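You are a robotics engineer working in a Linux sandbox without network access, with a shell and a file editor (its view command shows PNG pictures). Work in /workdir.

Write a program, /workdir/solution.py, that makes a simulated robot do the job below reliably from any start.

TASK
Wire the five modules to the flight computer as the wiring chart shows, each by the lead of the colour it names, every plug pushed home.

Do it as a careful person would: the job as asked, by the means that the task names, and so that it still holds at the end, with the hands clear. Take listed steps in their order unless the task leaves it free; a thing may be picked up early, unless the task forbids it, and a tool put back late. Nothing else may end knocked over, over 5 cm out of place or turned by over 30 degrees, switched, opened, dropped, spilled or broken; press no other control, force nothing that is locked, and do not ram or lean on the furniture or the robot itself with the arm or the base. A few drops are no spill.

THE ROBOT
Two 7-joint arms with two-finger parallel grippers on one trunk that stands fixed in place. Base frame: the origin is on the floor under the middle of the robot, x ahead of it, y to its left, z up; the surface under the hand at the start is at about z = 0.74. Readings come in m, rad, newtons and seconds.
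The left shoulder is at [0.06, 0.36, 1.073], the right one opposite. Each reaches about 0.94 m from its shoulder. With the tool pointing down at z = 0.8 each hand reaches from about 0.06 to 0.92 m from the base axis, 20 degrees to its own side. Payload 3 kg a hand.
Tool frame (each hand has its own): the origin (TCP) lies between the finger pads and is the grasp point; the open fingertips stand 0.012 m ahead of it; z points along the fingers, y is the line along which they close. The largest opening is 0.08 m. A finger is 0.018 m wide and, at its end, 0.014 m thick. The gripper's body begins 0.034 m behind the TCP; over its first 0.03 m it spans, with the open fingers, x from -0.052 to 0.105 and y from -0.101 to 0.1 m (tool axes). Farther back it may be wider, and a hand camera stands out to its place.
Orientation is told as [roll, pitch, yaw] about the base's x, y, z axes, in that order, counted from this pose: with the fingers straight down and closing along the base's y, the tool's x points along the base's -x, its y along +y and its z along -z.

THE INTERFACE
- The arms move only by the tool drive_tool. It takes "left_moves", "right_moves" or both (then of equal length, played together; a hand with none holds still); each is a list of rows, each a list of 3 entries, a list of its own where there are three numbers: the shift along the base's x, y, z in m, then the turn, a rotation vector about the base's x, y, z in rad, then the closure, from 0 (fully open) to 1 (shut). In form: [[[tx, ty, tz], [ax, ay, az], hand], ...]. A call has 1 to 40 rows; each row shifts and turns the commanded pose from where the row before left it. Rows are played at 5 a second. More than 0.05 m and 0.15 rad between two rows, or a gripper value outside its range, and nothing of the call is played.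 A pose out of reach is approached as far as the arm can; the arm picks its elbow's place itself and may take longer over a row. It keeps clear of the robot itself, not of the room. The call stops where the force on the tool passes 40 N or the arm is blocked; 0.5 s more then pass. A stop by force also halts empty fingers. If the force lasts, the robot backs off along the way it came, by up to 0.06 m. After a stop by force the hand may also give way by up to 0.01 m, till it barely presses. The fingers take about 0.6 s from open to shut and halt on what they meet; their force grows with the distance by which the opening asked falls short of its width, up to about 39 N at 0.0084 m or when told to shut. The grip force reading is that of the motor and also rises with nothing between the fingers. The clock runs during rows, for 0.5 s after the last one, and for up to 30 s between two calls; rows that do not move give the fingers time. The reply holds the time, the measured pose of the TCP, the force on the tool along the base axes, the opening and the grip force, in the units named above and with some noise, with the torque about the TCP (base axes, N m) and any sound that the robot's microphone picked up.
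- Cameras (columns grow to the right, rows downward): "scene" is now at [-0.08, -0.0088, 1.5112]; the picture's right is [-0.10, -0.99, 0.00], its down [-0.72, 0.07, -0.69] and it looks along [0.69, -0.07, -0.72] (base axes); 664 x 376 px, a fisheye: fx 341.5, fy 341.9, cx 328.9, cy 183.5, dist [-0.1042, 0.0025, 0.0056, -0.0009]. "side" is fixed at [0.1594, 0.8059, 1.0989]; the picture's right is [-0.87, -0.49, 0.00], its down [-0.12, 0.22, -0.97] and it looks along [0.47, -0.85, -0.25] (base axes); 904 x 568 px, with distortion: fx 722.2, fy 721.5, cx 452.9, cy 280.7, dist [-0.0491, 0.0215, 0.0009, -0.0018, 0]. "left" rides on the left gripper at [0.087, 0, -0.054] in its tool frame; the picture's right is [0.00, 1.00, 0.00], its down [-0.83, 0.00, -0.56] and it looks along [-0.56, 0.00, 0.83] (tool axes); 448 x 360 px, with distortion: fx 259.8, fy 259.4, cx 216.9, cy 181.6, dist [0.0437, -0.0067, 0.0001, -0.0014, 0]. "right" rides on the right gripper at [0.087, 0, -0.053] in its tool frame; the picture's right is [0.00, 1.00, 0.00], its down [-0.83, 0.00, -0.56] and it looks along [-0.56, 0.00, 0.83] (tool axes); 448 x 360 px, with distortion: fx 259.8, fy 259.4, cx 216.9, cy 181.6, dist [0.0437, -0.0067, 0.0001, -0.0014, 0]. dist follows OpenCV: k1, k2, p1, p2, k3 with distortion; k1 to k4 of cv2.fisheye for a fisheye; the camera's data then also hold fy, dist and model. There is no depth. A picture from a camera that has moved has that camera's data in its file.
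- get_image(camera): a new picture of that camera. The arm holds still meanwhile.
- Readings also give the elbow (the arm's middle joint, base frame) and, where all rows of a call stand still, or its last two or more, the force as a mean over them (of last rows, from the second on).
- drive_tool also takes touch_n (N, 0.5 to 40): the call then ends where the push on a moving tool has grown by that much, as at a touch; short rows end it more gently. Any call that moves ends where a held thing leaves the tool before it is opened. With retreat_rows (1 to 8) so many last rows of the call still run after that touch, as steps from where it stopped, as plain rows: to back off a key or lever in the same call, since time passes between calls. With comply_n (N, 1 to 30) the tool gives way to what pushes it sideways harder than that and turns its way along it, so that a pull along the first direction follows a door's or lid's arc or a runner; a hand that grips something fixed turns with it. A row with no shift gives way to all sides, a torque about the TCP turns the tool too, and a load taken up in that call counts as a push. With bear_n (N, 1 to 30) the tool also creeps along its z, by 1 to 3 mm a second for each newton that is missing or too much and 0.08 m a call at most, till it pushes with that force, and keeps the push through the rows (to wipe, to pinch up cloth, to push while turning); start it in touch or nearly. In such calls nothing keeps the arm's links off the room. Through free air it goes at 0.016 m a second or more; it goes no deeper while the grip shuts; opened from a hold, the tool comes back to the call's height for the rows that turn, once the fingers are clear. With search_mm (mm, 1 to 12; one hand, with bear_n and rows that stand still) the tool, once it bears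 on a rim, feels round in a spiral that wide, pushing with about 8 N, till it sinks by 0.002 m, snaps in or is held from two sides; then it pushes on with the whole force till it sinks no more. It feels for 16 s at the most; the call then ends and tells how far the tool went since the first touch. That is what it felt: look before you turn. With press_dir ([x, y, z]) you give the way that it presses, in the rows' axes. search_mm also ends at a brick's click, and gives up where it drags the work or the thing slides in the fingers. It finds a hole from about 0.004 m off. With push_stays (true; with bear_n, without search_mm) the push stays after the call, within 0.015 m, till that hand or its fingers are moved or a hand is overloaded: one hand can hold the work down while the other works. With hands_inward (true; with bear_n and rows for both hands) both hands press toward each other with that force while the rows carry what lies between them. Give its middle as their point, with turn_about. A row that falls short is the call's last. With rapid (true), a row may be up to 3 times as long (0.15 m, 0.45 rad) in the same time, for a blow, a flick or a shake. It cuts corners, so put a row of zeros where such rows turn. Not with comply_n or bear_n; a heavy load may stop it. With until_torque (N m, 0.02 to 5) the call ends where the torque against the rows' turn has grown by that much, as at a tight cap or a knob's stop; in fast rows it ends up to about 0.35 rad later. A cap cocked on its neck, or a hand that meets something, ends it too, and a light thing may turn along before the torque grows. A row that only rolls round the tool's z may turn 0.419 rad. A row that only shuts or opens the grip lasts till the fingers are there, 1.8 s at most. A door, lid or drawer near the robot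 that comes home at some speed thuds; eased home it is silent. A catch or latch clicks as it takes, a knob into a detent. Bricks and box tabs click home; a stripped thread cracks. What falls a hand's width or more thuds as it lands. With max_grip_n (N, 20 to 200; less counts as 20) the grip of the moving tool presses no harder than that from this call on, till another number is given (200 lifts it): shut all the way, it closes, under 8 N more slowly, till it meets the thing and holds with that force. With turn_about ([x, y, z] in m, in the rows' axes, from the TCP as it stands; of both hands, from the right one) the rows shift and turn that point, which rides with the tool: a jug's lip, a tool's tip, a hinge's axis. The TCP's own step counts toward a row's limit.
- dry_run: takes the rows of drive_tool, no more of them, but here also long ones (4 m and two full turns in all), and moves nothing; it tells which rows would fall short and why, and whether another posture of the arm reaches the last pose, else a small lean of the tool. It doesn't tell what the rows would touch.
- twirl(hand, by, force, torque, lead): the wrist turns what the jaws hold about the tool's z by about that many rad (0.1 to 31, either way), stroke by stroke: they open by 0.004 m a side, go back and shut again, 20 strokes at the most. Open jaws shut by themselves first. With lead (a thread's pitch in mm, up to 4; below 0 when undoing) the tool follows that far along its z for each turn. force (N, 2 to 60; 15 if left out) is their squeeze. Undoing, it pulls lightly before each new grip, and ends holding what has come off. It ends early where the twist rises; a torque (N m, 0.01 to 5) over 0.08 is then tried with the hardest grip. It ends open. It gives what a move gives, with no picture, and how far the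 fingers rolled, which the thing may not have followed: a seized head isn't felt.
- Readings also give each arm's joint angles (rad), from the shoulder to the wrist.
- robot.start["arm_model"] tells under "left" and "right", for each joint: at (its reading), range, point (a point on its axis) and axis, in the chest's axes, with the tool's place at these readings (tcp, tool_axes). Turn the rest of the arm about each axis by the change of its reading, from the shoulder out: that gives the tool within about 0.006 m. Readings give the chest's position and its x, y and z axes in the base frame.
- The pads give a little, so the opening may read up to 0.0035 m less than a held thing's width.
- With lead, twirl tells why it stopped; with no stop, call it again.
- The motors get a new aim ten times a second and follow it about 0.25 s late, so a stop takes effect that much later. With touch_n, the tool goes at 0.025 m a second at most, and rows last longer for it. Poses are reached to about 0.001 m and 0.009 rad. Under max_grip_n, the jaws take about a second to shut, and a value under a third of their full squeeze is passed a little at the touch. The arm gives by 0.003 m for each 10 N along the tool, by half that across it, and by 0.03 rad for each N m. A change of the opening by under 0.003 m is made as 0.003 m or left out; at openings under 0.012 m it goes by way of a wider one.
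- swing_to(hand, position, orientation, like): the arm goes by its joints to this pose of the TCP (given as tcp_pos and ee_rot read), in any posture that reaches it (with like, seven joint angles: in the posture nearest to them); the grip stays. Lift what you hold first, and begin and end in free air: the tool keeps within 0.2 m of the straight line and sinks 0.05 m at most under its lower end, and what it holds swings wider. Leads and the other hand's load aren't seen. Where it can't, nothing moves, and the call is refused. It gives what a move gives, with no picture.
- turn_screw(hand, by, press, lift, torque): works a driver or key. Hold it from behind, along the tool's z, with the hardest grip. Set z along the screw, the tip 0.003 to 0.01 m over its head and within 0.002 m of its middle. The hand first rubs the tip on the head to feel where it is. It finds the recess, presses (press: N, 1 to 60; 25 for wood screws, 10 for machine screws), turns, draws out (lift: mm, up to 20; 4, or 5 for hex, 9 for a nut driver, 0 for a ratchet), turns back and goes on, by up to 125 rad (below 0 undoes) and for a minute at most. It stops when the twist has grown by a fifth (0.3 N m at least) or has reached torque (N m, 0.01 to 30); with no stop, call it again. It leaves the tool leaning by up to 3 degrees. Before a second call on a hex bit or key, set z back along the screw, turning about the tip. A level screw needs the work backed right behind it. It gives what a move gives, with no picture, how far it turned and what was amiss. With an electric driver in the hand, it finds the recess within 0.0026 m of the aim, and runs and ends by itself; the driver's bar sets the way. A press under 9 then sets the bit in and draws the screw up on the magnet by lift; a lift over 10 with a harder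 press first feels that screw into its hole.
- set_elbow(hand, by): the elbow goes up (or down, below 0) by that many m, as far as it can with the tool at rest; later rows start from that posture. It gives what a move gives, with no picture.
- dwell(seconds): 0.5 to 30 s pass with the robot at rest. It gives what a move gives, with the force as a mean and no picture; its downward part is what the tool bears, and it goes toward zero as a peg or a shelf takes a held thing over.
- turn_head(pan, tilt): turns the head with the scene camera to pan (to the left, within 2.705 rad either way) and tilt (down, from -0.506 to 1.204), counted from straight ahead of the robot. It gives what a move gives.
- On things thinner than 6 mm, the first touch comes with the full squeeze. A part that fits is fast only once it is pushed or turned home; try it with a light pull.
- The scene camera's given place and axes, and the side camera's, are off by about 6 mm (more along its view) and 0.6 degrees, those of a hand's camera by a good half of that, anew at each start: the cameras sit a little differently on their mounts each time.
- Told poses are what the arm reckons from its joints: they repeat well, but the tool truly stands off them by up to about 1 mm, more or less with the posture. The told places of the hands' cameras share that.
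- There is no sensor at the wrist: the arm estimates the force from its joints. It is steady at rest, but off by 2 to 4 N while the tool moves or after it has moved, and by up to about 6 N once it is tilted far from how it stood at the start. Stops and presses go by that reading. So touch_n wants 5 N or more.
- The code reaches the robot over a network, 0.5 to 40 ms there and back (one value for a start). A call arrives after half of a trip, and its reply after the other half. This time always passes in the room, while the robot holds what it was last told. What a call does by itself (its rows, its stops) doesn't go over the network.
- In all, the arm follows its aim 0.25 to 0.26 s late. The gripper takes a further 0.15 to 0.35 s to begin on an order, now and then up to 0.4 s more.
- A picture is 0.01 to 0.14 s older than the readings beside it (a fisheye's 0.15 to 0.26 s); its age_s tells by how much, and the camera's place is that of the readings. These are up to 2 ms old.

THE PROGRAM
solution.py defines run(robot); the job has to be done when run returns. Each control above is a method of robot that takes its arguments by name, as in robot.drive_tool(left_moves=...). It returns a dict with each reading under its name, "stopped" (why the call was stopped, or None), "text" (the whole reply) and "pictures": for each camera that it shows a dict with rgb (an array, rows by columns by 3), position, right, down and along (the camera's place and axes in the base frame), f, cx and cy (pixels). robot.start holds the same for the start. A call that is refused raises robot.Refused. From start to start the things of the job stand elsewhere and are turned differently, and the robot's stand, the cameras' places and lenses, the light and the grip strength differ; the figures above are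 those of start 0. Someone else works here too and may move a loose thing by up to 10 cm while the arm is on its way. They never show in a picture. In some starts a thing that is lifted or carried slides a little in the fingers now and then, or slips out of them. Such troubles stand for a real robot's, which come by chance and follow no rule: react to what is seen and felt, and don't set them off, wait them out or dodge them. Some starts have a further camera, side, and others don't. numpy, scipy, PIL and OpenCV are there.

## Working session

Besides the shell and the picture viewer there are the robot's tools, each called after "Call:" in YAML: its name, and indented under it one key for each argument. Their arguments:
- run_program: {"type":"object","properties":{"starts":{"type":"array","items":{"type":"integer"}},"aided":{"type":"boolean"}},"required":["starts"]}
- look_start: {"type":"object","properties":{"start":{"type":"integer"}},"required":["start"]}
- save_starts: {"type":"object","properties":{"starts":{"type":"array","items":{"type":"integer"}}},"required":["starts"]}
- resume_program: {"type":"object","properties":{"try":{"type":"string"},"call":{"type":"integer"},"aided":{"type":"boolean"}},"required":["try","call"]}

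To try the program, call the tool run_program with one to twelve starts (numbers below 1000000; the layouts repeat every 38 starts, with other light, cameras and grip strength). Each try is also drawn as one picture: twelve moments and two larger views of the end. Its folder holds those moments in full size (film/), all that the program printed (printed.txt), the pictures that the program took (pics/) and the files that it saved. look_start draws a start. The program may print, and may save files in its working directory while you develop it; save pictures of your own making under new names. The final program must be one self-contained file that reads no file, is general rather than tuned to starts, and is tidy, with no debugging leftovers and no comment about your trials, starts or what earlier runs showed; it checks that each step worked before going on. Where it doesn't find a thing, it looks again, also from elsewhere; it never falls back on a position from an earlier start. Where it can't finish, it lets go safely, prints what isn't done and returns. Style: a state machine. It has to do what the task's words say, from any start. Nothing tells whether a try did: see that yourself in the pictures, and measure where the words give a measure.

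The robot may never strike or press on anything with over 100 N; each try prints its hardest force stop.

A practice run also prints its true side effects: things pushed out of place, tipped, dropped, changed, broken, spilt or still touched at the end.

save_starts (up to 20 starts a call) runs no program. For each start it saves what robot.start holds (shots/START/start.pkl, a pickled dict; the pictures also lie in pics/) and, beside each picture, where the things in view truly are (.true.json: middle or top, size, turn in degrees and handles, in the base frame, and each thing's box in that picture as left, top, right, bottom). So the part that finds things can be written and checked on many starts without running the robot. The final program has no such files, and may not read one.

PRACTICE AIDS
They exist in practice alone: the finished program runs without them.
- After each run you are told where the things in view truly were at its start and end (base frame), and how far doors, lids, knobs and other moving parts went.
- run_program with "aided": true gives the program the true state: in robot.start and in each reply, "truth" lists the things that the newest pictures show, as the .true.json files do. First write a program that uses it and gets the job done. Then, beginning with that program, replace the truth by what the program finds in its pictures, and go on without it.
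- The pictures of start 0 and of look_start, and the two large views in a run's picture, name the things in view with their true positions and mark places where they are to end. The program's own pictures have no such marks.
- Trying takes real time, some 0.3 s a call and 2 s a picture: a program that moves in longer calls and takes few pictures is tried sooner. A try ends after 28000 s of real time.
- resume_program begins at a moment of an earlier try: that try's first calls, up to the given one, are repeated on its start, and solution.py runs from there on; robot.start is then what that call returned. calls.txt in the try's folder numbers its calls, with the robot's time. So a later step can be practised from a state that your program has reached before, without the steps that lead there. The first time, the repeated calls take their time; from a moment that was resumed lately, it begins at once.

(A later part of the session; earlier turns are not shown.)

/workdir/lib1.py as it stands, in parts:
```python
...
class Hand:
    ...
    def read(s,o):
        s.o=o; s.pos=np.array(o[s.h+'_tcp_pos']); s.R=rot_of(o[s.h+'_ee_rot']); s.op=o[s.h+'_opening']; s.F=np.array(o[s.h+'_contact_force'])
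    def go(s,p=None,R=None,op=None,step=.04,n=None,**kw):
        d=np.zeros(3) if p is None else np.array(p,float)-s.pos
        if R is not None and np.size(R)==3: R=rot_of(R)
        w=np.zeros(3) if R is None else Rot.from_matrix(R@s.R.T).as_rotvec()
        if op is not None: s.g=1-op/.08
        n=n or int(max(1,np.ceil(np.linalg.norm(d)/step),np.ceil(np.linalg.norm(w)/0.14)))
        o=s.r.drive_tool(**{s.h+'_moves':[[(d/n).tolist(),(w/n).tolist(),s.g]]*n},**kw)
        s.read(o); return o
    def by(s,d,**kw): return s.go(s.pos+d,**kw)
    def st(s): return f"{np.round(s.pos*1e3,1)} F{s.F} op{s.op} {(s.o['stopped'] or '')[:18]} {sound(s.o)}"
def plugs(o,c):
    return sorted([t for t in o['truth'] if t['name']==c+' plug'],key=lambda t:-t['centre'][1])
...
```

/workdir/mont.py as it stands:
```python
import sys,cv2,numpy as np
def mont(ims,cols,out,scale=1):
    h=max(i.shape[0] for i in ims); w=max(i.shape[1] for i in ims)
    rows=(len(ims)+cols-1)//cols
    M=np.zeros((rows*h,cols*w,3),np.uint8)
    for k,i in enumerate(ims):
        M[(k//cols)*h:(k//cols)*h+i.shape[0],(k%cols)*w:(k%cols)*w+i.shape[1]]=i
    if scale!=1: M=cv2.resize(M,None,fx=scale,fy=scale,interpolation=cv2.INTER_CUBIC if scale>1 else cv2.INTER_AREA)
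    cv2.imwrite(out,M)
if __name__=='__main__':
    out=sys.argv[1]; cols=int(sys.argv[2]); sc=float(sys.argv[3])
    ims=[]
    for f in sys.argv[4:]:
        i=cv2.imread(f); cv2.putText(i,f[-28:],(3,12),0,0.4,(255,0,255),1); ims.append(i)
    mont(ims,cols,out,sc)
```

View /workdir/v/a.png

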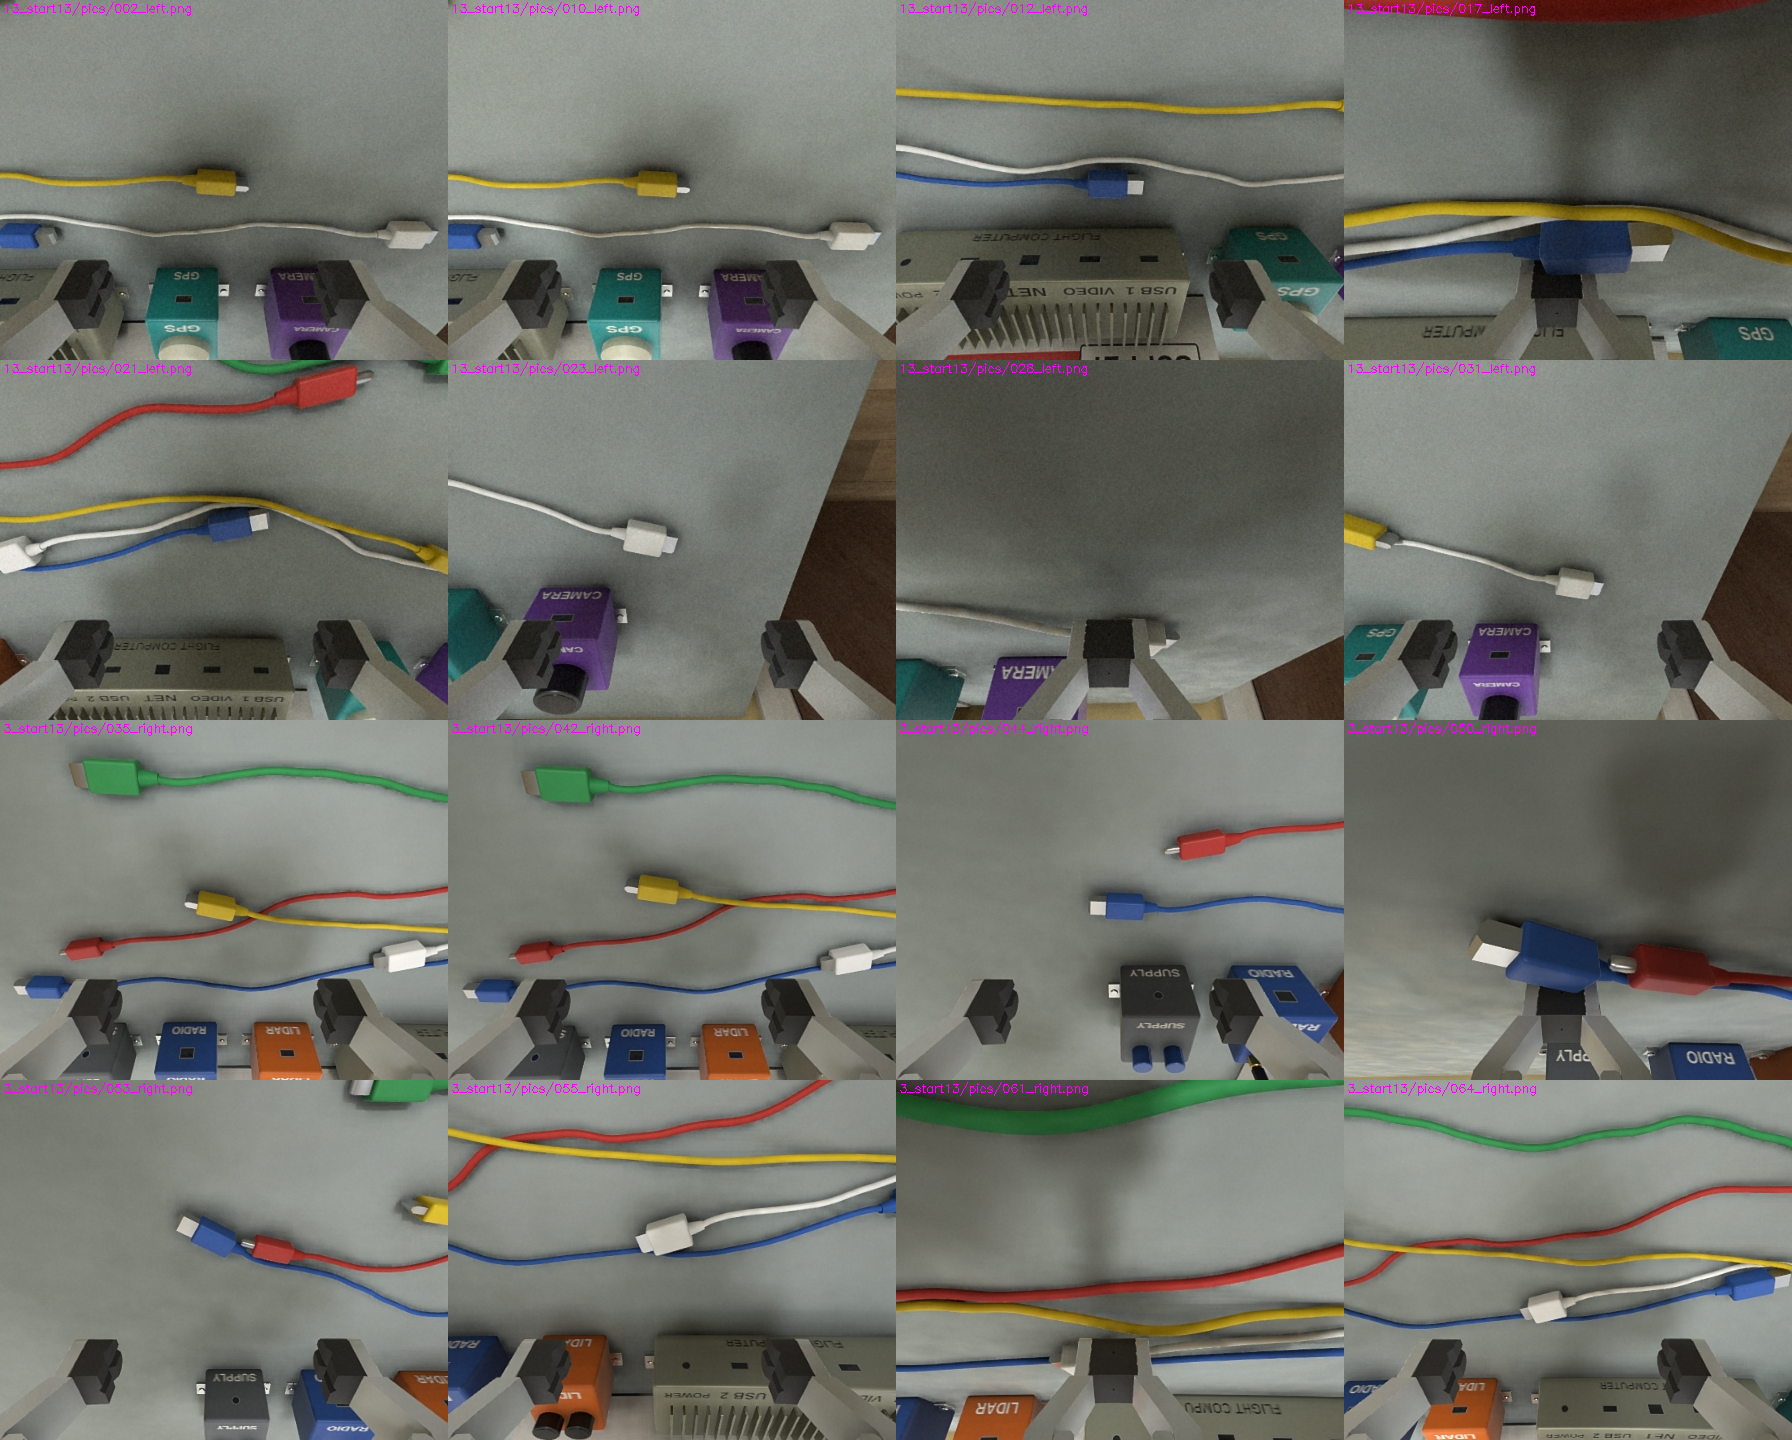

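```bash
cd /workdir
cat >> lib1.py <<'E'
def heading(o,col,t):
    c=np.array(t['centre']); ld=[x for x in o['truth'] if x['name']==col+' lead'][0]
    e=min(np.array(ld['corners']),key=lambda e:np.linalg.norm(e-c)); d=c-e; return np.arctan2(d[1],d[0])
def near(o,col,c):
    return min(plugs(o,col),key=lambda t:np.linalg.norm(np.array(t['centre'])-c))
def sh(t): return [round(v*1000) for v in t['centre']],t['yaw'],t['tilt'],t['foot_top_z']
def see(robot,L,c):
    L.go([c[0]-.02,c[1],.85],[0,0,0],.08); return robot.get_image(camera=L.h)
E
cp lib1.py solution.py; cat >> solution.py <<'E'
def run(robot):
    H={'left':Hand(robot,'left'),'right':Hand(robot,'right')}
    first=robot.start
    for side,k in(('left',0),('right',1)):
      L=H[side]
      for col in('yellow','blue','red','white'):
        c=np.array(plugs(first,col)[k]['centre'])
        if col!='yellow' and (col!='blue' or k==1): continue
        for trial,(mode,sg) in enumerate((('push',1),('push',1),('press',-1),('press',-1),('push',-1))):
            o=see(robot,L,c); t=near(o,col,c); c=np.array(t['centre']); a=heading(o,col,t); print(col,sh(t),round(np.degrees(a)),'->',mode,sg)
            yaw=(a+np.pi)%np.pi-np.pi/2; n=np.array([np.cos(yaw),np.sin(yaw),0]); top=t['foot_top_z'][1]
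            if col=='blue' and trial==0: 
                p=c+n*.017;L.go([p[0],p[1],.81],[0,-.3,0],0); L.go([p[0],p[1],.7597],step=.004,touch_n=5); L.by([-.04,0,0],step=.008); L.by([0,0,.04]); c=c-[.04,0,0]; continue
            if mode=='push':
                p=c+sg*n*.022; L.go([p[0],p[1],.80],[0,0,yaw],0); L.go([p[0],p[1],top+.0123-.0025],step=.01,touch_n=5); L.by(-sg*n*.022,step=.003)
            else:
                p=c+sg*n*.012; L.go([p[0],p[1],.80],[0,0,yaw],0); L.go([p[0],p[1],top+.02]); L.go([p[0],p[1],top+.009],step=.001,touch_n=5); L.by(-sg*n*.02,step=.003,bear_n=3,press_dir=[0,0,-1])
            print('  ',L.st()); L.by([0,0,.04])
        o=see(robot,L,c); print(col,sh(near(o,col,c)))
      L.go([.45,.4*(1-2*k),1.0],[0,0,0])
E
```

```text
(no output)
```

Call:
run_program:
  starts: [13]
  aided: true

```text
start 13: the program ran to its end; ended at 134 s after 104 calls; force stops 1, the hardest at 40 N; side effects: none; picture: runs/014_start13/film.png
truly, at the start (base frame, m): white lead middle [0.576, 0.119, 0.743]; white plug middle [0.583, 0.36, 0.746], turned -1.0 degrees; white plug middle [0.553, -0.12, 0.746], turned 169.0 degrees; green lead middle [0.396, -0.089, 0.743]; green plug middle [0.405, 0.151, 0.746], turned -2.0 degrees; green plug middle [0.387, -0.33, 0.746], turned 178.0 degrees; yellow lead middle [0.516, -0.038, 0.747]; yellow plug middle [0.53, 0.202, 0.748], turned -74.0 degrees; yellow plug middle [0.473, -0.274, 0.748], turned 34.0 degrees; blue lead middle [0.575, -0.198, 0.743]; blue plug middle [0.585, 0.044, 0.747], turned -1.0 degrees; blue plug middle [0.565, -0.44, 0.747], turned 178.0 degrees; red lead middle [0.468, -0.149, 0.743]; red plug middle [0.418, 0.086, 0.746], turned 12.0 degrees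; red plug middle [0.518, -0.384, 0.746], turned -170.0 degrees; wiring chart middle [0.799, -0.067, 0.885], turned -89.0 degrees
truly, at the end (base frame, m): white lead middle [0.547, 0.12, 0.743]; white plug middle [0.583, 0.357, 0.746], turned -5.0 degrees; white plug middle [0.547, -0.117, 0.746], turned -169.0 degrees; green lead middle [0.396, -0.089, 0.743]; green plug middle [0.405, 0.151, 0.746], turned -2.0 degrees; green plug middle [0.387, -0.33, 0.746], turned 178.0 degrees; yellow lead middle [0.504, -0.036, 0.748]; yellow plug middle [0.539, 0.202, 0.748], turned -100.0 degrees; yellow plug middle [0.467, -0.275, 0.748], turned 68.0 degrees; blue lead middle [0.57, -0.197, 0.743]; blue plug middle [0.57, 0.045, 0.747], turned 0.0 degrees; blue plug middle [0.565, -0.44, 0.747], turned 178.0 degrees; red lead middle [0.468, -0.149, 0.743]; red plug middle [0.418, 0.086, 0.746], turned 12.0 degrees; red plug middle [0.518, -0.384, 0.746], turned -170.0 degrees
yellow ([530, 202, 748], -74.0, 90, [0.74, 0.757]) 85 -> push 1
   [530.5 201.8 766.8] F[ 2.  -2.4 -0.8] op0.0  []
yellow ([513, 202, 748], -69.0, 90, [0.74, 0.757]) 93 -> push 1
   [514.  202.2 767.2] F[ 1.4 -2.6  0.2] op0.0  []
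yellow ([498, 200, 748], -65.0, 90, [0.74, 0.757]) 98 -> press -1
   [505.8 201.  769.4] F[-0.5 -3.9  4.2] op0.0  []
yellow ([513, 202, 748], -84.0, 90, [0.74, 0.757]) 98 -> press -1
   [520.6 203.3 769.3] F[ 0.6 -4.3  1.4] op0.0  []
yellow ([524, 203, 748], -86.0, 90, [0.74, 0.757]) 93 -> push -1
   [523.4 202.7 767. ] F[ 0.6 -0.8  1.1] op0.0  []
yellow ([539, 203, 748], -81.0, 90, [0.74, 0.757])
blue ([585, 44, 747], -1.0, 90, [0.74, 0.755]) 88 -> push 1
blue ([544, 45, 747], 6.0, 90, [0.74, 0.755]) 97 -> push 1
   [544.8  45.1 765.7] F[ 3.5 -0.6  1.1] op0.0  []
blue ([531, 42, 747], 10.0, 90, [0.74, 0.755]) 100 -> press -1
   [537.9  43.2 767.3] F[-0.3 -2.3  3.7] op0.0  []
blue ([544, 44, 747], 10.0, 90, [0.74, 0.755]) 100 -> press -1
   [552.3  46.  767.4] F[-1.6 -1.5  3.1] op0.0  []
blue ([553, 45, 747], 7.0, 90, [0.74, 0.755]) 97 -> push -1
   [552.2  44.4 764.8] F[ 1.2 -2.3  0.6] op0.0  []
blue ([570, 45, 747], 0.0, 90, [0.74, 0.755])
yellow ([474, -274, 748], 63.0, 90, [0.74, 0.757]) -103 -> push 1
   [ 473.6 -273.6  767.6] F[ 1.3 -0.1 -0.4] op0.0  []
yellow ([458, -271, 748], 68.0, 90, [0.74, 0.757]) -106 -> push 1
   [ 458.5 -270.6  766.4] F[ 2.8 -1.2  0.4] op0.0  []
yellow ([442, -267, 748], 54.0, 90, [0.74, 0.757]) -112 -> press -1
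   [ 448.  -270.2  770.1] F[2.  0.1 0.6] op0.0 stopped in row 7 ( []
yellow ([448, -269, 748], 63.0, 90, [0.74, 0.757]) -109 -> press -1
   [ 455.3 -271.2  769.5] F[-2.   0.5  1.8] op0.0  []
yellow ([451, -270, 748], 59.0, 90, [0.74, 0.757]) -109 -> push -1
   [ 451.4 -269.8  767.4] F[-0.6  0.5  2.3] op0.0  []
yellow ([467, -275, 748], 68.0, 90, [0.74, 0.757])
```

```bash
cd /workdir; cat runs/014_start13/printed.txt; python3 - <<'E'
import glob,cv2
from mont import mont
mont([cv2.imread(f)[100:260,90:360] for f in sorted(glob.glob('runs/014_start13/pics/*.png')) if '/000_' not in f],6,'v/a.png',1.1)
E
```

```text
yellow ([530, 202, 748], -74.0, 90, [0.74, 0.757]) 85 -> push 1
   [530.5 201.8 766.8] F[ 2.  -2.4 -0.8] op0.0  []
yellow ([513, 202, 748], -69.0, 90, [0.74, 0.757]) 93 -> push 1
   [514.  202.2 767.2] F[ 1.4 -2.6  0.2] op0.0  []
yellow ([498, 200, 748], -65.0, 90, [0.74, 0.757]) 98 -> press -1
   [505.8 201.  769.4] F[-0.5 -3.9  4.2] op0.0  []
yellow ([513, 202, 748], -84.0, 90, [0.74, 0.757]) 98 -> press -1
   [520.6 203.3 769.3] F[ 0.6 -4.3  1.4] op0.0  []
yellow ([524, 203, 748], -86.0, 90, [0.74, 0.757]) 93 -> push -1
   [523.4 202.7 767. ] F[ 0.6 -0.8  1.1] op0.0  []
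yellow ([539, 203, 748], -81.0, 90, [0.74, 0.757])
blue ([585, 44, 747], -1.0, 90, [0.74, 0.755]) 88 -> push 1
blue ([544, 45, 747], 6.0, 90, [0.74, 0.755]) 97 -> push 1
   [544.8  45.1 765.7] F[ 3.5 -0.6  1.1] op0.0  []
blue ([531, 42, 747], 10.0, 90, [0.74, 0.755]) 100 -> press -1
   [537.9  43.2 767.3] F[-0.3 -2.3  3.7] op0.0  []
blue ([544, 44, 747], 10.0, 90, [0.74, 0.755]) 100 -> press -1
   [552.3  46.  767.4] F[-1.6 -1.5  3.1] op0.0  []
blue ([553, 45, 747], 7.0, 90, [0.74, 0.755]) 97 -> push -1
   [552.2  44.4 764.8] F[ 1.2 -2.3  0.6] op0.0  []
blue ([570, 45, 747], 0.0, 90, [0.74, 0.755])
yellow ([474, -274, 748], 63.0, 90, [0.74, 0.757]) -103 -> push 1
   [ 473.6 -273.6  767.6] F[ 1.3 -0.1 -0.4] op0.0  []
yellow ([458, -271, 748], 68.0, 90, [0.74, 0.757]) -106 -> push 1
   [ 458.5 -270.6  766.4] F[ 2.8 -1.2  0.4] op0.0  []
yellow ([442, -267, 748], 54.0, 90, [0.74, 0.757]) -112 -> press -1
   [ 448.  -270.2  770.1] F[2.  0.1 0.6] op0.0 stopped in row 7 ( []
yellow ([448, -269, 748], 63.0, 90, [0.74, 0.757]) -109 -> press -1
   [ 455.3 -271.2  769.5] F[-2.   0.5  1.8] op0.0  []
yellow ([451, -270, 748], 59.0, 90, [0.74, 0.757]) -109 -> push -1
   [ 451.4 -269.8  767.4] F[-0.6  0.5  2.3] op0.0  []
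yellow ([467, -275, 748], 68.0, 90, [0.74, 0.757])
```

View /workdir/v/a.png

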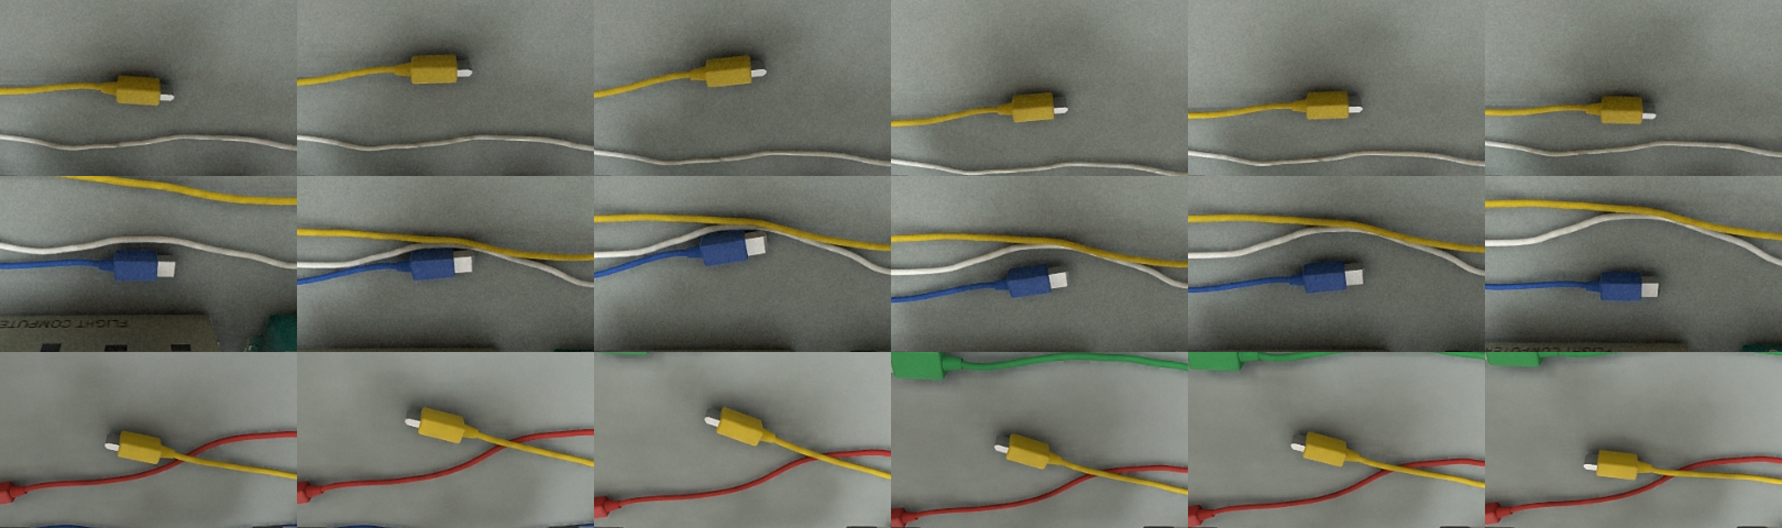

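```bash
cd /workdir; cp lib1.py solution.py; cat >> solution.py <<'E'
def run(robot):
    H={'left':Hand(robot,'left'),'right':Hand(robot,'right')}
    first=robot.start
    for side,k in(('left',0),('right',1)):
      L=H[side]
      for col in('yellow','blue'):
        c=np.array(plugs(first,col)[k]['centre'])
        if col!='yellow' and k==1: continue
        for trial,(mode,sg) in enumerate((('press',-1),('press',1),('arc',-1),('arc',1),('arc',1))):
            o=see(robot,L,c); t=near(o,col,c); c=np.array(t['centre']); a=heading(o,col,t); print(col,sh(t),round(np.degrees(a)),'->',mode,sg)
            yaw=(a+np.pi)%np.pi-np.pi/2; n=np.array([np.cos(yaw),np.sin(yaw),0]); top=t['foot_top_z'][1]
            if col=='blue' and trial==0: 
                p=c+n*.017;L.go([p[0],p[1],.81],[0,-.3,0],0); L.go([p[0],p[1],.7597],step=.004,touch_n=5); L.by([-.04,0,0],step=.008); L.by([.01,0,.04]); c=c-[.04,0,0]; continue
            hw=(29 if col=='yellow' else 31)/2000-(top-.74)/2
            p=c+sg*n*(hw-.003+.009); L.go([p[0],p[1],.80],[0,0,yaw],0); L.go([p[0],p[1],top+.02]); L.go([p[0],p[1],top+.009],step=.001,touch_n=5); print('  ',L.st())
            if mode=='press': L.by(sg*n*.022,step=.002,bear_n=3,press_dir=[0,0,-1])
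            else:
                r=top-.74; th=np.radians(np.arange(-10,61,7)); P=sg*n*r*np.sin(th)[:,None]+np.array([0,0,r])*np.cos(th)[:,None]
                rows=[[[0,0,-.001],[0,0,0],1]]+[[d.tolist(),[0,0,0],1] for d in np.diff(P,axis=0)]
                L.read(robot.drive_tool(**{side+'_moves':rows}))
            print('  ',L.st()); robot.get_image(camera=side); L.by([0,0,.04])
        o=see(robot,L,c); print(col,sh(near(o,col,c)))
      L.go([.45,.4*(1-2*k),1.0],[0,0,0])
E
```

```text
(no output)
```

Call:
run_program:
  starts: [13]
  aided: true

```text
start 13: the program ran to its end; ended at 158 s after 126 calls; force stops 0; side effects: none; picture: runs/015_start13/film.png
truly, at the start (base frame, m): white lead middle [0.576, 0.119, 0.743]; white plug middle [0.583, 0.36, 0.746], turned -1.0 degrees; white plug middle [0.553, -0.12, 0.746], turned 169.0 degrees; green lead middle [0.396, -0.089, 0.743]; green plug middle [0.405, 0.151, 0.746], turned -2.0 degrees; green plug middle [0.387, -0.33, 0.746], turned 178.0 degrees; yellow lead middle [0.516, -0.038, 0.747]; yellow plug middle [0.53, 0.202, 0.748], turned -74.0 degrees; yellow plug middle [0.473, -0.274, 0.748], turned 34.0 degrees; blue lead middle [0.575, -0.198, 0.743]; blue plug middle [0.585, 0.044, 0.747], turned -1.0 degrees; blue plug middle [0.565, -0.44, 0.747], turned 178.0 degrees; red lead middle [0.468, -0.149, 0.743]; red plug middle [0.418, 0.086, 0.746], turned 12.0 degrees; red plug middle [0.518, -0.384, 0.746], turned -170.0 degrees; wiring chart middle [0.799, -0.067, 0.885], turned -89.0 degrees
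truly, at the end (base frame, m): white lead middle [0.558, 0.12, 0.743]; white plug middle [0.583, 0.359, 0.746], turned -1.0 degrees; white plug middle [0.55, -0.118, 0.746], turned -175.0 degrees; green lead middle [0.396, -0.089, 0.743]; green plug middle [0.405, 0.151, 0.746], turned -2.0 degrees; green plug middle [0.387, -0.33, 0.746], turned 178.0 degrees; yellow lead middle [0.515, -0.037, 0.747]; yellow plug middle [0.525, 0.203, 0.748], turned -72.0 degrees; yellow plug middle [0.474, -0.274, 0.748], turned 77.0 degrees; blue lead middle [0.569, -0.198, 0.743]; blue plug middle [0.556, 0.044, 0.747], turned 6.0 degrees; blue plug middle [0.565, -0.44, 0.747], turned 178.0 degrees; red lead middle [0.468, -0.149, 0.743]; red plug middle [0.418, 0.086, 0.746], turned 12.0 degrees; red plug middle [0.518, -0.384, 0.746], turned -170.0 degrees
7] op0.0 stopped in row 7 ( []
   [560.4 202.8 765.9] F[ 0.7 -1.2  0.3] op0.0  []
yellow ([527, 203, 748], -77.0, 90, [0.74, 0.757]) 90 -> arc -1
   [515.2 203.3 769.6] F[ 1.4 -0.8  0.3] op0.0 stopped in row 11  []
   [497.4 203.  759.9] F[ 2.1 -1.1  2.2] op0.0  []
yellow ([526, 203, 748], -78.0, 90, [0.74, 0.757]) 93 -> arc 1
   [538.1 204.3 769.4] F[ 1.3 -0.6  0.7] op0.0 stopped in row 13  []
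   [555.6 205.5 760.1] F[ 1.1 -1.4  0. ] op0.0  []
yellow ([526, 203, 748], -71.0, 90, [0.74, 0.757]) 90 -> arc 1
   [538.3 202.9 769.3] F[ 0.6 -1.7  2.3] op0.0 stopped in row 11  []
   [555.6 202.7 759.5] F[ 1.4 -0.3  1.1] op0.0  []
yellow ([525, 203, 748], -72.0, 90, [0.74, 0.757])
blue ([585, 44, 747], -1.0, 90, [0.74, 0.755]) 88 -> press -1
blue ([545, 45, 747], 5.0, 90, [0.74, 0.755]) 95 -> press 1
   [559.1  45.9 767.5] F[ 1.3 -3.  -0.2] op0.0 stopped in row 12  []
   [580.5  48.3 762.7] F[ 0.6 -1.7  0.1] op0.0  []
blue ([551, 44, 747], 8.0, 90, [0.74, 0.755]) 97 -> arc -1
   [536.8  42.1 767.4] F[ 1.  -0.1  2.2] op0.0 stopped in row 11  []
   [521.   40.1 758.7] F[ 3.1 -0.1 -0.3] op0.0  []
blue ([549, 44, 747], 9.0, 90, [0.74, 0.755]) 97 -> arc 1
   [563.4  45.6 767.5] F[ 1.2 -1.5  1. ] op0.0 stopped in row 12  []
   [578.1  47.9 758.9] F[ 0.7 -2.7  0.3] op0.0  []
blue ([552, 44, 747], 8.0, 90, [0.74, 0.755]) 97 -> arc 1
   [566.2  46.1 767.5] F[-0.1 -1.3  2.7] op0.0 stopped in row 11  []
   [582.   48.2 758.9] F[ 1.3 -1.4  2. ] op0.0  []
blue ([556, 44, 747], 6.0, 90, [0.74, 0.755])
yellow ([473, -274, 748], 53.0, 90, [0.74, 0.757]) -106 -> press -1
   [ 461.4 -270.8  769.8] F[1.  0.2 1.7] op0.0 stopped in row 10  []
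   [ 439.4 -264.6  762.4] F[ 2.3 -0.5  0.3] op0.0  []
yellow ([473, -274, 748], 59.0, 90, [0.74, 0.757]) -103 -> press 1
   [ 485.1 -277.5  769.6] F[1.5 0.4 2.7] op0.0 stopped in row 11  []
   [ 505.8 -281.7  767.9] F[-0.6  1.4  0.9] op0.0  []
yellow ([473, -274, 748], 54.0, 90, [0.74, 0.757]) -106 -> arc -1
   [ 462.6 -270.8  769.6] F[ 0.4 -0.1  3.5] op0.0 stopped in row 10  []
   [ 445.2 -266.2  760.1] F[2.3 0.1 2.2] op0.0  []
yellow ([472, -274, 748], 75.0, 90, [0.74, 0.757]) -103 -> arc 1
   [ 484.6 -277.3  769.5] F[2.5 0.3 2.3] op0.0 stopped in row 10  []
   [ 501.3 -281.7  760. ] F[-1.2  0.8  1.6] op0.0  []
yellow ([473, -274, 748], 76.0, 90, [0.74, 0.757]) -103 -> arc 1
   [ 484.8 -276.4  769.4] F[1.5 0.  3.2] op0.0 stopped in row 13  []
   [ 501.9 -280.5  760.5] F[0.9 1.2 2.6] op0.0  []
yellow ([474, -274, 748], 77.0, 90, [0.74, 0.757])
```

```bash
cd /workdir; cat runs/015_start13/printed.txt; python3 - <<'E'
import glob,cv2
from mont import mont
mont([cv2.imread(f)[130:320,100:350] for f in sorted(glob.glob('runs/015_start13/pics/*.png')) if '/000_' not in f],8,'v/a.png',1)
E
```

```text
yellow ([530, 202, 748], -74.0, 90, [0.74, 0.757]) 85 -> press -1
   [518.3 202.8 769.6] F[ 1.4 -1.9  0.9] op0.0 stopped in row 11  []
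   [496.3 205.6 764.1] F[ 1.6 -1.3  0.8] op0.0  []
yellow ([527, 203, 748], -77.0, 90, [0.74, 0.757]) 90 -> press 1
   [539.3 202.9 773.3] F[ 0.8 -1.   1.7] op0.0 stopped in row 7 ( []
   [560.4 202.8 765.9] F[ 0.7 -1.2  0.3] op0.0  []
yellow ([527, 203, 748], -77.0, 90, [0.74, 0.757]) 90 -> arc -1
   [515.2 203.3 769.6] F[ 1.4 -0.8  0.3] op0.0 stopped in row 11  []
   [497.4 203.  759.9] F[ 2.1 -1.1  2.2] op0.0  []
yellow ([526, 203, 748], -78.0, 90, [0.74, 0.757]) 93 -> arc 1
   [538.1 204.3 769.4] F[ 1.3 -0.6  0.7] op0.0 stopped in row 13  []
   [555.6 205.5 760.1] F[ 1.1 -1.4  0. ] op0.0  []
yellow ([526, 203, 748], -71.0, 90, [0.74, 0.757]) 90 -> arc 1
   [538.3 202.9 769.3] F[ 0.6 -1.7  2.3] op0.0 stopped in row 11  []
   [555.6 202.7 759.5] F[ 1.4 -0.3  1.1] op0.0  []
yellow ([525, 203, 748], -72.0, 90, [0.74, 0.757])
blue ([585, 44, 747], -1.0, 90, [0.74, 0.755]) 88 -> press -1
blue ([545, 45, 747], 5.0, 90, [0.74, 0.755]) 95 -> press 1
   [559.1  45.9 767.5] F[ 1.3 -3.  -0.2] op0.0 stopped in row 12  []
   [580.5  48.3 762.7] F[ 0.6 -1.7  0.1] op0.0  []
blue ([551, 44, 747], 8.0, 90, [0.74, 0.755]) 97 -> arc -1
   [536.8  42.1 767.4] F[ 1.  -0.1  2.2] op0.0 stopped in row 11  []
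   [521.   40.1 758.7] F[ 3.1 -0.1 -0.3] op0.0  []
blue ([549, 44, 747], 9.0, 90, [0.74, 0.755]) 97 -> arc 1
   [563.4  45.6 767.5] F[ 1.2 -1.5  1. ] op0.0 stopped in row 12  []
   [578.1  47.9 758.9] F[ 0.7 -2.7  0.3] op0.0  []
blue ([552, 44, 747], 8.0, 90, [0.74, 0.755]) 97 -> arc 1
   [566.2  46.1 767.5] F[-0.1 -1.3  2.7] op0.0 stopped in row 11  []
   [582.   48.2 758.9] F[ 1.3 -1.4  2. ] op0.0  []
blue ([556, 44, 747], 6.0, 90, [0.74, 0.755])
yellow ([473, -274, 748], 53.0, 90, [0.74, 0.757]) -106 -> press -1
   [ 461.4 -270.8  769.8] F[1.  0.2 1.7] op0.0 stopped in row 10  []
   [ 439.4 -264.6  762.4] F[ 2.3 -0.5  0.3] op0.0  []
yellow ([473, -274, 748], 59.0, 90, [0.74, 0.757]) -103 -> press 1
   [ 485.1 -277.5  769.6] F[1.5 0.4 2.7] op0.0 stopped in row 11  []
   [ 505.8 -281.7  767.9] F[-0.6  1.4  0.9] op0.0  []
yellow ([473, -274, 748], 54.0, 90, [0.74, 0.757]) -106 -> arc -1
   [ 462.6 -270.8  769.6] F[ 0.4 -0.1  3.5] op0.0 stopped in row 10  []
   [ 445.2 -266.2  760.1] F[2.3 0.1 2.2] op0.0  []
yellow ([472, -274, 748], 75.0, 90, [0.74, 0.757]) -103 -> arc 1
   [ 484.6 -277.3  769.5] F[2.5 0.3 2.3] op0.0 stopped in row 10  []
   [ 501.3 -281.7  760. ] F[-1.2  0.8  1.6] op0.0  []
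yellow ([473, -274, 748], 76.0, 90, [0.74, 0.757]) -103 -> arc 1
   [ 484.8 -276.4  769.4] F[1.5 0.  3.2] op0.0 stopped in row 13  []
   [ 501.9 -280.5  760.5] F[0.9 1.2 2.6] op0.0  []
yellow ([474, -274, 748], 77.0, 90, [0.74, 0.757])
```

View /workdir/v/a.png

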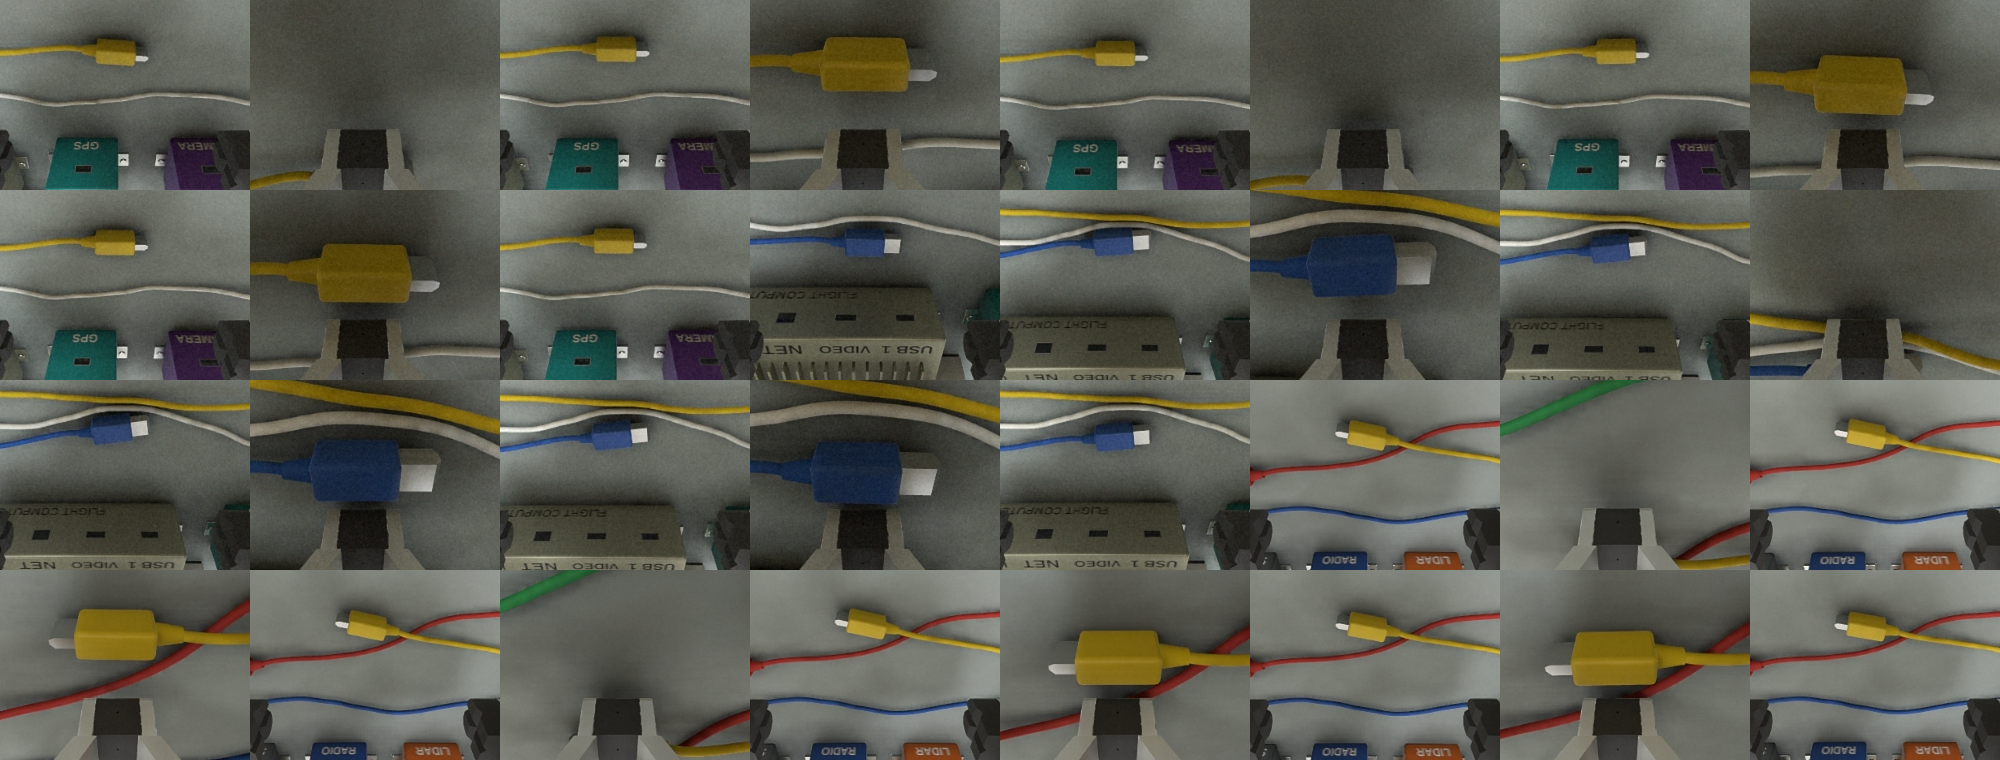

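```bash
cd /workdir; cp lib1.py solution.py; cat >> solution.py <<'E'
def run(robot):
    H={'left':Hand(robot,'left'),'right':Hand(robot,'right')}
    first=robot.start
    for side,k in(('left',0),):
      L=H[side]; col='yellow'; c=np.array(plugs(first,col)[k]['centre'])
      for ov,pre in((.004,.0015),(.006,.0015),(.004,.004),(.006,.004)):
            sg=1
            o=see(robot,L,c); t=near(o,col,c); c=np.array(t['centre']); a=heading(o,col,t); print(col,sh(t),round(np.degrees(a)),'->',ov,pre)
            yaw=(a+np.pi)%np.pi-np.pi/2; n=np.array([np.cos(yaw),np.sin(yaw),0]); top=t['foot_top_z'][1]
            hw=29/2000-(top-.74)/2
            p=c+sg*n*(hw-ov+.009); L.go([p[0],p[1],.80],[0,0,yaw],0); L.go([p[0],p[1],top+.02]); L.go([p[0],p[1],top+.009],step=.001,touch_n=5); print('  ',L.st())
            L.by([0,0,-pre]); print('  ',L.st())
            r=top-.74; th=np.radians(np.arange(-14,70,4)); P=sg*n*r*np.sin(th)[:,None]+np.array([0,0,r])*np.cos(th)[:,None]
            D=np.diff(P,axis=0)
            for j in range(5):
                L.read(robot.drive_tool(**{side+'_moves':[[d.tolist(),[0,0,0],1] for d in D[4*j:4*j+4]]}))
                o=robot.get_image(camera=side); print('  ',L.st(),sh(near(o,col,c)))
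            L.by([0,0,.04])
      o=see(robot,L,c); print(col,sh(near(o,col,c)))
E
```

```text
(no output)
```

Call:
run_program:
  starts: [13]
  aided: true

```text
start 13: the program ran to its end; ended at 61 s after 70 calls; force stops 0; side effects: none; picture: runs/016_start13/film.png
truly, at the start (base frame, m): white lead middle [0.576, 0.119, 0.743]; white plug middle [0.583, 0.36, 0.746], turned -1.0 degrees; white plug middle [0.553, -0.12, 0.746], turned 169.0 degrees; green lead middle [0.396, -0.089, 0.743]; green plug middle [0.405, 0.151, 0.746], turned -2.0 degrees; green plug middle [0.387, -0.33, 0.746], turned 178.0 degrees; yellow lead middle [0.516, -0.038, 0.747]; yellow plug middle [0.53, 0.202, 0.748], turned -74.0 degrees; yellow plug middle [0.473, -0.274, 0.748], turned 34.0 degrees; blue lead middle [0.575, -0.198, 0.743]; blue plug middle [0.585, 0.044, 0.747], turned -1.0 degrees; blue plug middle [0.565, -0.44, 0.747], turned 178.0 degrees; red lead middle [0.468, -0.149, 0.743]; red plug middle [0.418, 0.086, 0.746], turned 12.0 degrees; red plug middle [0.518, -0.384, 0.746], turned -170.0 degrees; wiring chart middle [0.799, -0.067, 0.885], turned -89.0 degrees
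truly, at the end (base frame, m): white lead middle [0.576, 0.119, 0.743]; white plug middle [0.583, 0.36, 0.746], turned -1.0 degrees; white plug middle [0.553, -0.12, 0.746], turned 169.0 degrees; green lead middle [0.396, -0.089, 0.743]; green plug middle [0.405, 0.151, 0.746], turned -2.0 degrees; green plug middle [0.387, -0.33, 0.746], turned 178.0 degrees; yellow lead middle [0.515, -0.038, 0.747]; yellow plug middle [0.519, 0.202, 0.748], turned -70.0 degrees; yellow plug middle [0.473, -0.274, 0.748], turned 57.0 degrees; blue lead middle [0.575, -0.198, 0.743]; blue plug middle [0.585, 0.044, 0.747], turned -1.0 degrees; blue plug middle [0.565, -0.44, 0.747], turned 178.0 degrees; red lead middle [0.468, -0.149, 0.743]; red plug middle [0.418, 0.086, 0.746], turned 12.0 degrees; red plug middle [0.518, -0.384, 0.746], turned -170.0 degrees; wiring chart middle [0.799, -0.067, 0.885], turned -89.0 degrees
  [546.1 200.5 769.7] F[-1.  -1.4  4.1] op0.0  [] ([532, 202, 750], -5.0, 90, [0.74, 0.759])
   [551.  200.2 768.4] F[ 1.3 -0.8  3.4] op0.0  [] ([535, 202, 750], -5.0, 90, [0.74, 0.761])
   [554.8 200.3 764.9] F[ 1.1 -1.1  0.7] op0.0  [] ([528, 202, 748], -72.0, 90, [0.74, 0.757])
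   [558.9 199.4 762.3] F[ 0.9 -0.8 -1.6] op0.0  [] ([528, 202, 748], -72.0, 90, [0.74, 0.757])
   [561.1 199.2 758.2] F[-0.3  0.2  1.2] op0.0  [] ([528, 202, 748], -72.0, 90, [0.74, 0.757])
yellow ([528, 202, 748], -72.0, 90, [0.74, 0.757]) 87 -> 0.006 0.0015
   [537.3 201.5 769.4] F[ 0.7 -2.7  1. ] op0.0 stopped in row 11  []
   [537.4 201.5 769.3] F[ 0.  -2.4  3.9] op0.0  []
   [542.5 201.3 770.2] F[ 0.6 -0.6  6.1] op0.0  [] ([531, 202, 750], -2.0, 90, [0.74, 0.76])
   [547.  201.1 769.6] F[ 1.3 -1.3  4.1] op0.0  [] ([533, 202, 750], -2.0, 90, [0.74, 0.761])
   [550.8 200.5 765.2] F[ 0.6 -0.7  1.6] op0.0  [] ([523, 202, 748], -66.0, 90, [0.74, 0.757])
   [553.9 200.9 762.2] F[ 2.  -1.4  1.6] op0.0  [] ([523, 202, 748], -66.0, 90, [0.74, 0.757])
   [556.7 200.3 758.5] F[ 1.1 -0.1  0.2] op0.0  [] ([523, 202, 748], -66.0, 90, [0.74, 0.757])
yellow ([523, 202, 748], -66.0, 90, [0.74, 0.757]) 90 -> 0.004 0.004
   [534.8 202.1 769.3] F[ 1.3 -0.9 -0.1] op0.0 stopped in row 10  []
   [535.  202.1 769.3] F[ 1.4 -2.2 10.4] op0.0  []
   [540.5 202.3 769.4] F[ 2.6 -2.7  8.6] op0.0  [] ([526, 202, 750], 1.0, 90, [0.74, 0.76])
   [545.9 202.1 767.6] F[ 2.9 -1.6  3.8] op0.0  [] ([529, 202, 750], 1.0, 90, [0.74, 0.761])
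   [548.  202.  762.7] F[ 0.3 -0.8  0.5] op0.0  [] ([523, 202, 748], -70.0, 90, [0.74, 0.757])
   [551.7 202.  759.7] F[ 0.6 -0.9  2.2] op0.0  [] ([523, 202, 748], -70.0, 90, [0.74, 0.757])
   [554.5 202.6 755.7] F[-0.6 -2.1  0.8] op0.0  [] ([523, 202, 748], -70.0, 90, [0.74, 0.757])
yellow ([523, 202, 748], -70.0, 90, [0.74, 0.757]) 90 -> 0.006 0.004
   [532.4 201.9 769.5] F[ 1.  -1.5  0.8] op0.0 stopped in row 11  []
   [532.6 201.9 769.5] F[-2.2 -0.4 10.4] op0.0  []
   [539.1 201.8 770. ] F[ 0.7 -1.4  9.1] op0.0  [] ([526, 202, 750], 1.0, 90, [0.74, 0.76])
   [544.5 202.  768.9] F[ 2.8 -1.8  8.1] op0.0  [] ([530, 202, 750], 1.0, 90, [0.74, 0.761])
   [546.5 202.  762.8] F[ 1.1 -1.4  1.7] op0.0  [] ([519, 202, 748], -70.0, 90, [0.74, 0.757])
   [550.  201.9 759.8] F[ 1.6 -1.2  1.4] op0.0  [] ([519, 202, 748], -70.0, 90, [0.74, 0.757])
   [552.3 202.1 755.8] F[2.8 0.1 2.2] op0.0  [] ([519, 202, 748], -70.0, 90, [0.74, 0.757])
yellow ([519, 202, 748], -70.0, 90, [0.74, 0.757])
```

```bash
cd /workdir; cat runs/016_start13/printed.txt; python3 - <<'E'
import glob,cv2
from mont import mont
mont([cv2.imread(f)[160:330,110:330] for f in sorted(glob.glob('runs/016_start13/pics/*.png')) if '/000_' not in f][:24],6,'v/a.png',1.2)
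E
```

```text
yellow ([530, 202, 748], -74.0, 90, [0.74, 0.757]) 85 -> 0.004 0.0015
   [541.5 201.  769.2] F[ 2.  -0.3 -0.3] op0.0 stopped in row 11  []
   [541.6 201.  769.1] F[2.  0.  2.3] op0.0  []
   [546.1 200.5 769.7] F[-1.  -1.4  4.1] op0.0  [] ([532, 202, 750], -5.0, 90, [0.74, 0.759])
   [551.  200.2 768.4] F[ 1.3 -0.8  3.4] op0.0  [] ([535, 202, 750], -5.0, 90, [0.74, 0.761])
   [554.8 200.3 764.9] F[ 1.1 -1.1  0.7] op0.0  [] ([528, 202, 748], -72.0, 90, [0.74, 0.757])
   [558.9 199.4 762.3] F[ 0.9 -0.8 -1.6] op0.0  [] ([528, 202, 748], -72.0, 90, [0.74, 0.757])
   [561.1 199.2 758.2] F[-0.3  0.2  1.2] op0.0  [] ([528, 202, 748], -72.0, 90, [0.74, 0.757])
yellow ([528, 202, 748], -72.0, 90, [0.74, 0.757]) 87 -> 0.006 0.0015
   [537.3 201.5 769.4] F[ 0.7 -2.7  1. ] op0.0 stopped in row 11  []
   [537.4 201.5 769.3] F[ 0.  -2.4  3.9] op0.0  []
   [542.5 201.3 770.2] F[ 0.6 -0.6  6.1] op0.0  [] ([531, 202, 750], -2.0, 90, [0.74, 0.76])
   [547.  201.1 769.6] F[ 1.3 -1.3  4.1] op0.0  [] ([533, 202, 750], -2.0, 90, [0.74, 0.761])
   [550.8 200.5 765.2] F[ 0.6 -0.7  1.6] op0.0  [] ([523, 202, 748], -66.0, 90, [0.74, 0.757])
   [553.9 200.9 762.2] F[ 2.  -1.4  1.6] op0.0  [] ([523, 202, 748], -66.0, 90, [0.74, 0.757])
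   [556.7 200.3 758.5] F[ 1.1 -0.1  0.2] op0.0  [] ([523, 202, 748], -66.0, 90, [0.74, 0.757])
yellow ([523, 202, 748], -66.0, 90, [0.74, 0.757]) 90 -> 0.004 0.004
   [534.8 202.1 769.3] F[ 1.3 -0.9 -0.1] op0.0 stopped in row 10  []
   [535.  202.1 769.3] F[ 1.4 -2.2 10.4] op0.0  []
   [540.5 202.3 769.4] F[ 2.6 -2.7  8.6] op0.0  [] ([526, 202, 750], 1.0, 90, [0.74, 0.76])
   [545.9 202.1 767.6] F[ 2.9 -1.6  3.8] op0.0  [] ([529, 202, 750], 1.0, 90, [0.74, 0.761])
   [548.  202.  762.7] F[ 0.3 -0.8  0.5] op0.0  [] ([523, 202, 748], -70.0, 90, [0.74, 0.757])
   [551.7 202.  759.7] F[ 0.6 -0.9  2.2] op0.0  [] ([523, 202, 748], -70.0, 90, [0.74, 0.757])
   [554.5 202.6 755.7] F[-0.6 -2.1  0.8] op0.0  [] ([523, 202, 748], -70.0, 90, [0.74, 0.757])
yellow ([523, 202, 748], -70.0, 90, [0.74, 0.757]) 90 -> 0.006 0.004
   [532.4 201.9 769.5] F[ 1.  -1.5  0.8] op0.0 stopped in row 11  []
   [532.6 201.9 769.5] F[-2.2 -0.4 10.4] op0.0  []
   [539.1 201.8 770. ] F[ 0.7 -1.4  9.1] op0.0  [] ([526, 202, 750], 1.0, 90, [0.74, 0.76])
   [544.5 202.  768.9] F[ 2.8 -1.8  8.1] op0.0  [] ([530, 202, 750], 1.0, 90, [0.74, 0.761])
   [546.5 202.  762.8] F[ 1.1 -1.4  1.7] op0.0  [] ([519, 202, 748], -70.0, 90, [0.74, 0.757])
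   [550.  201.9 759.8] F[ 1.6 -1.2  1.4] op0.0  [] ([519, 202, 748], -70.0, 90, [0.74, 0.757])
   [552.3 202.1 755.8] F[2.8 0.1 2.2] op0.0  [] ([519, 202, 748], -70.0, 90, [0.74, 0.757])
yellow ([519, 202, 748], -70.0, 90, [0.74, 0.757])
```

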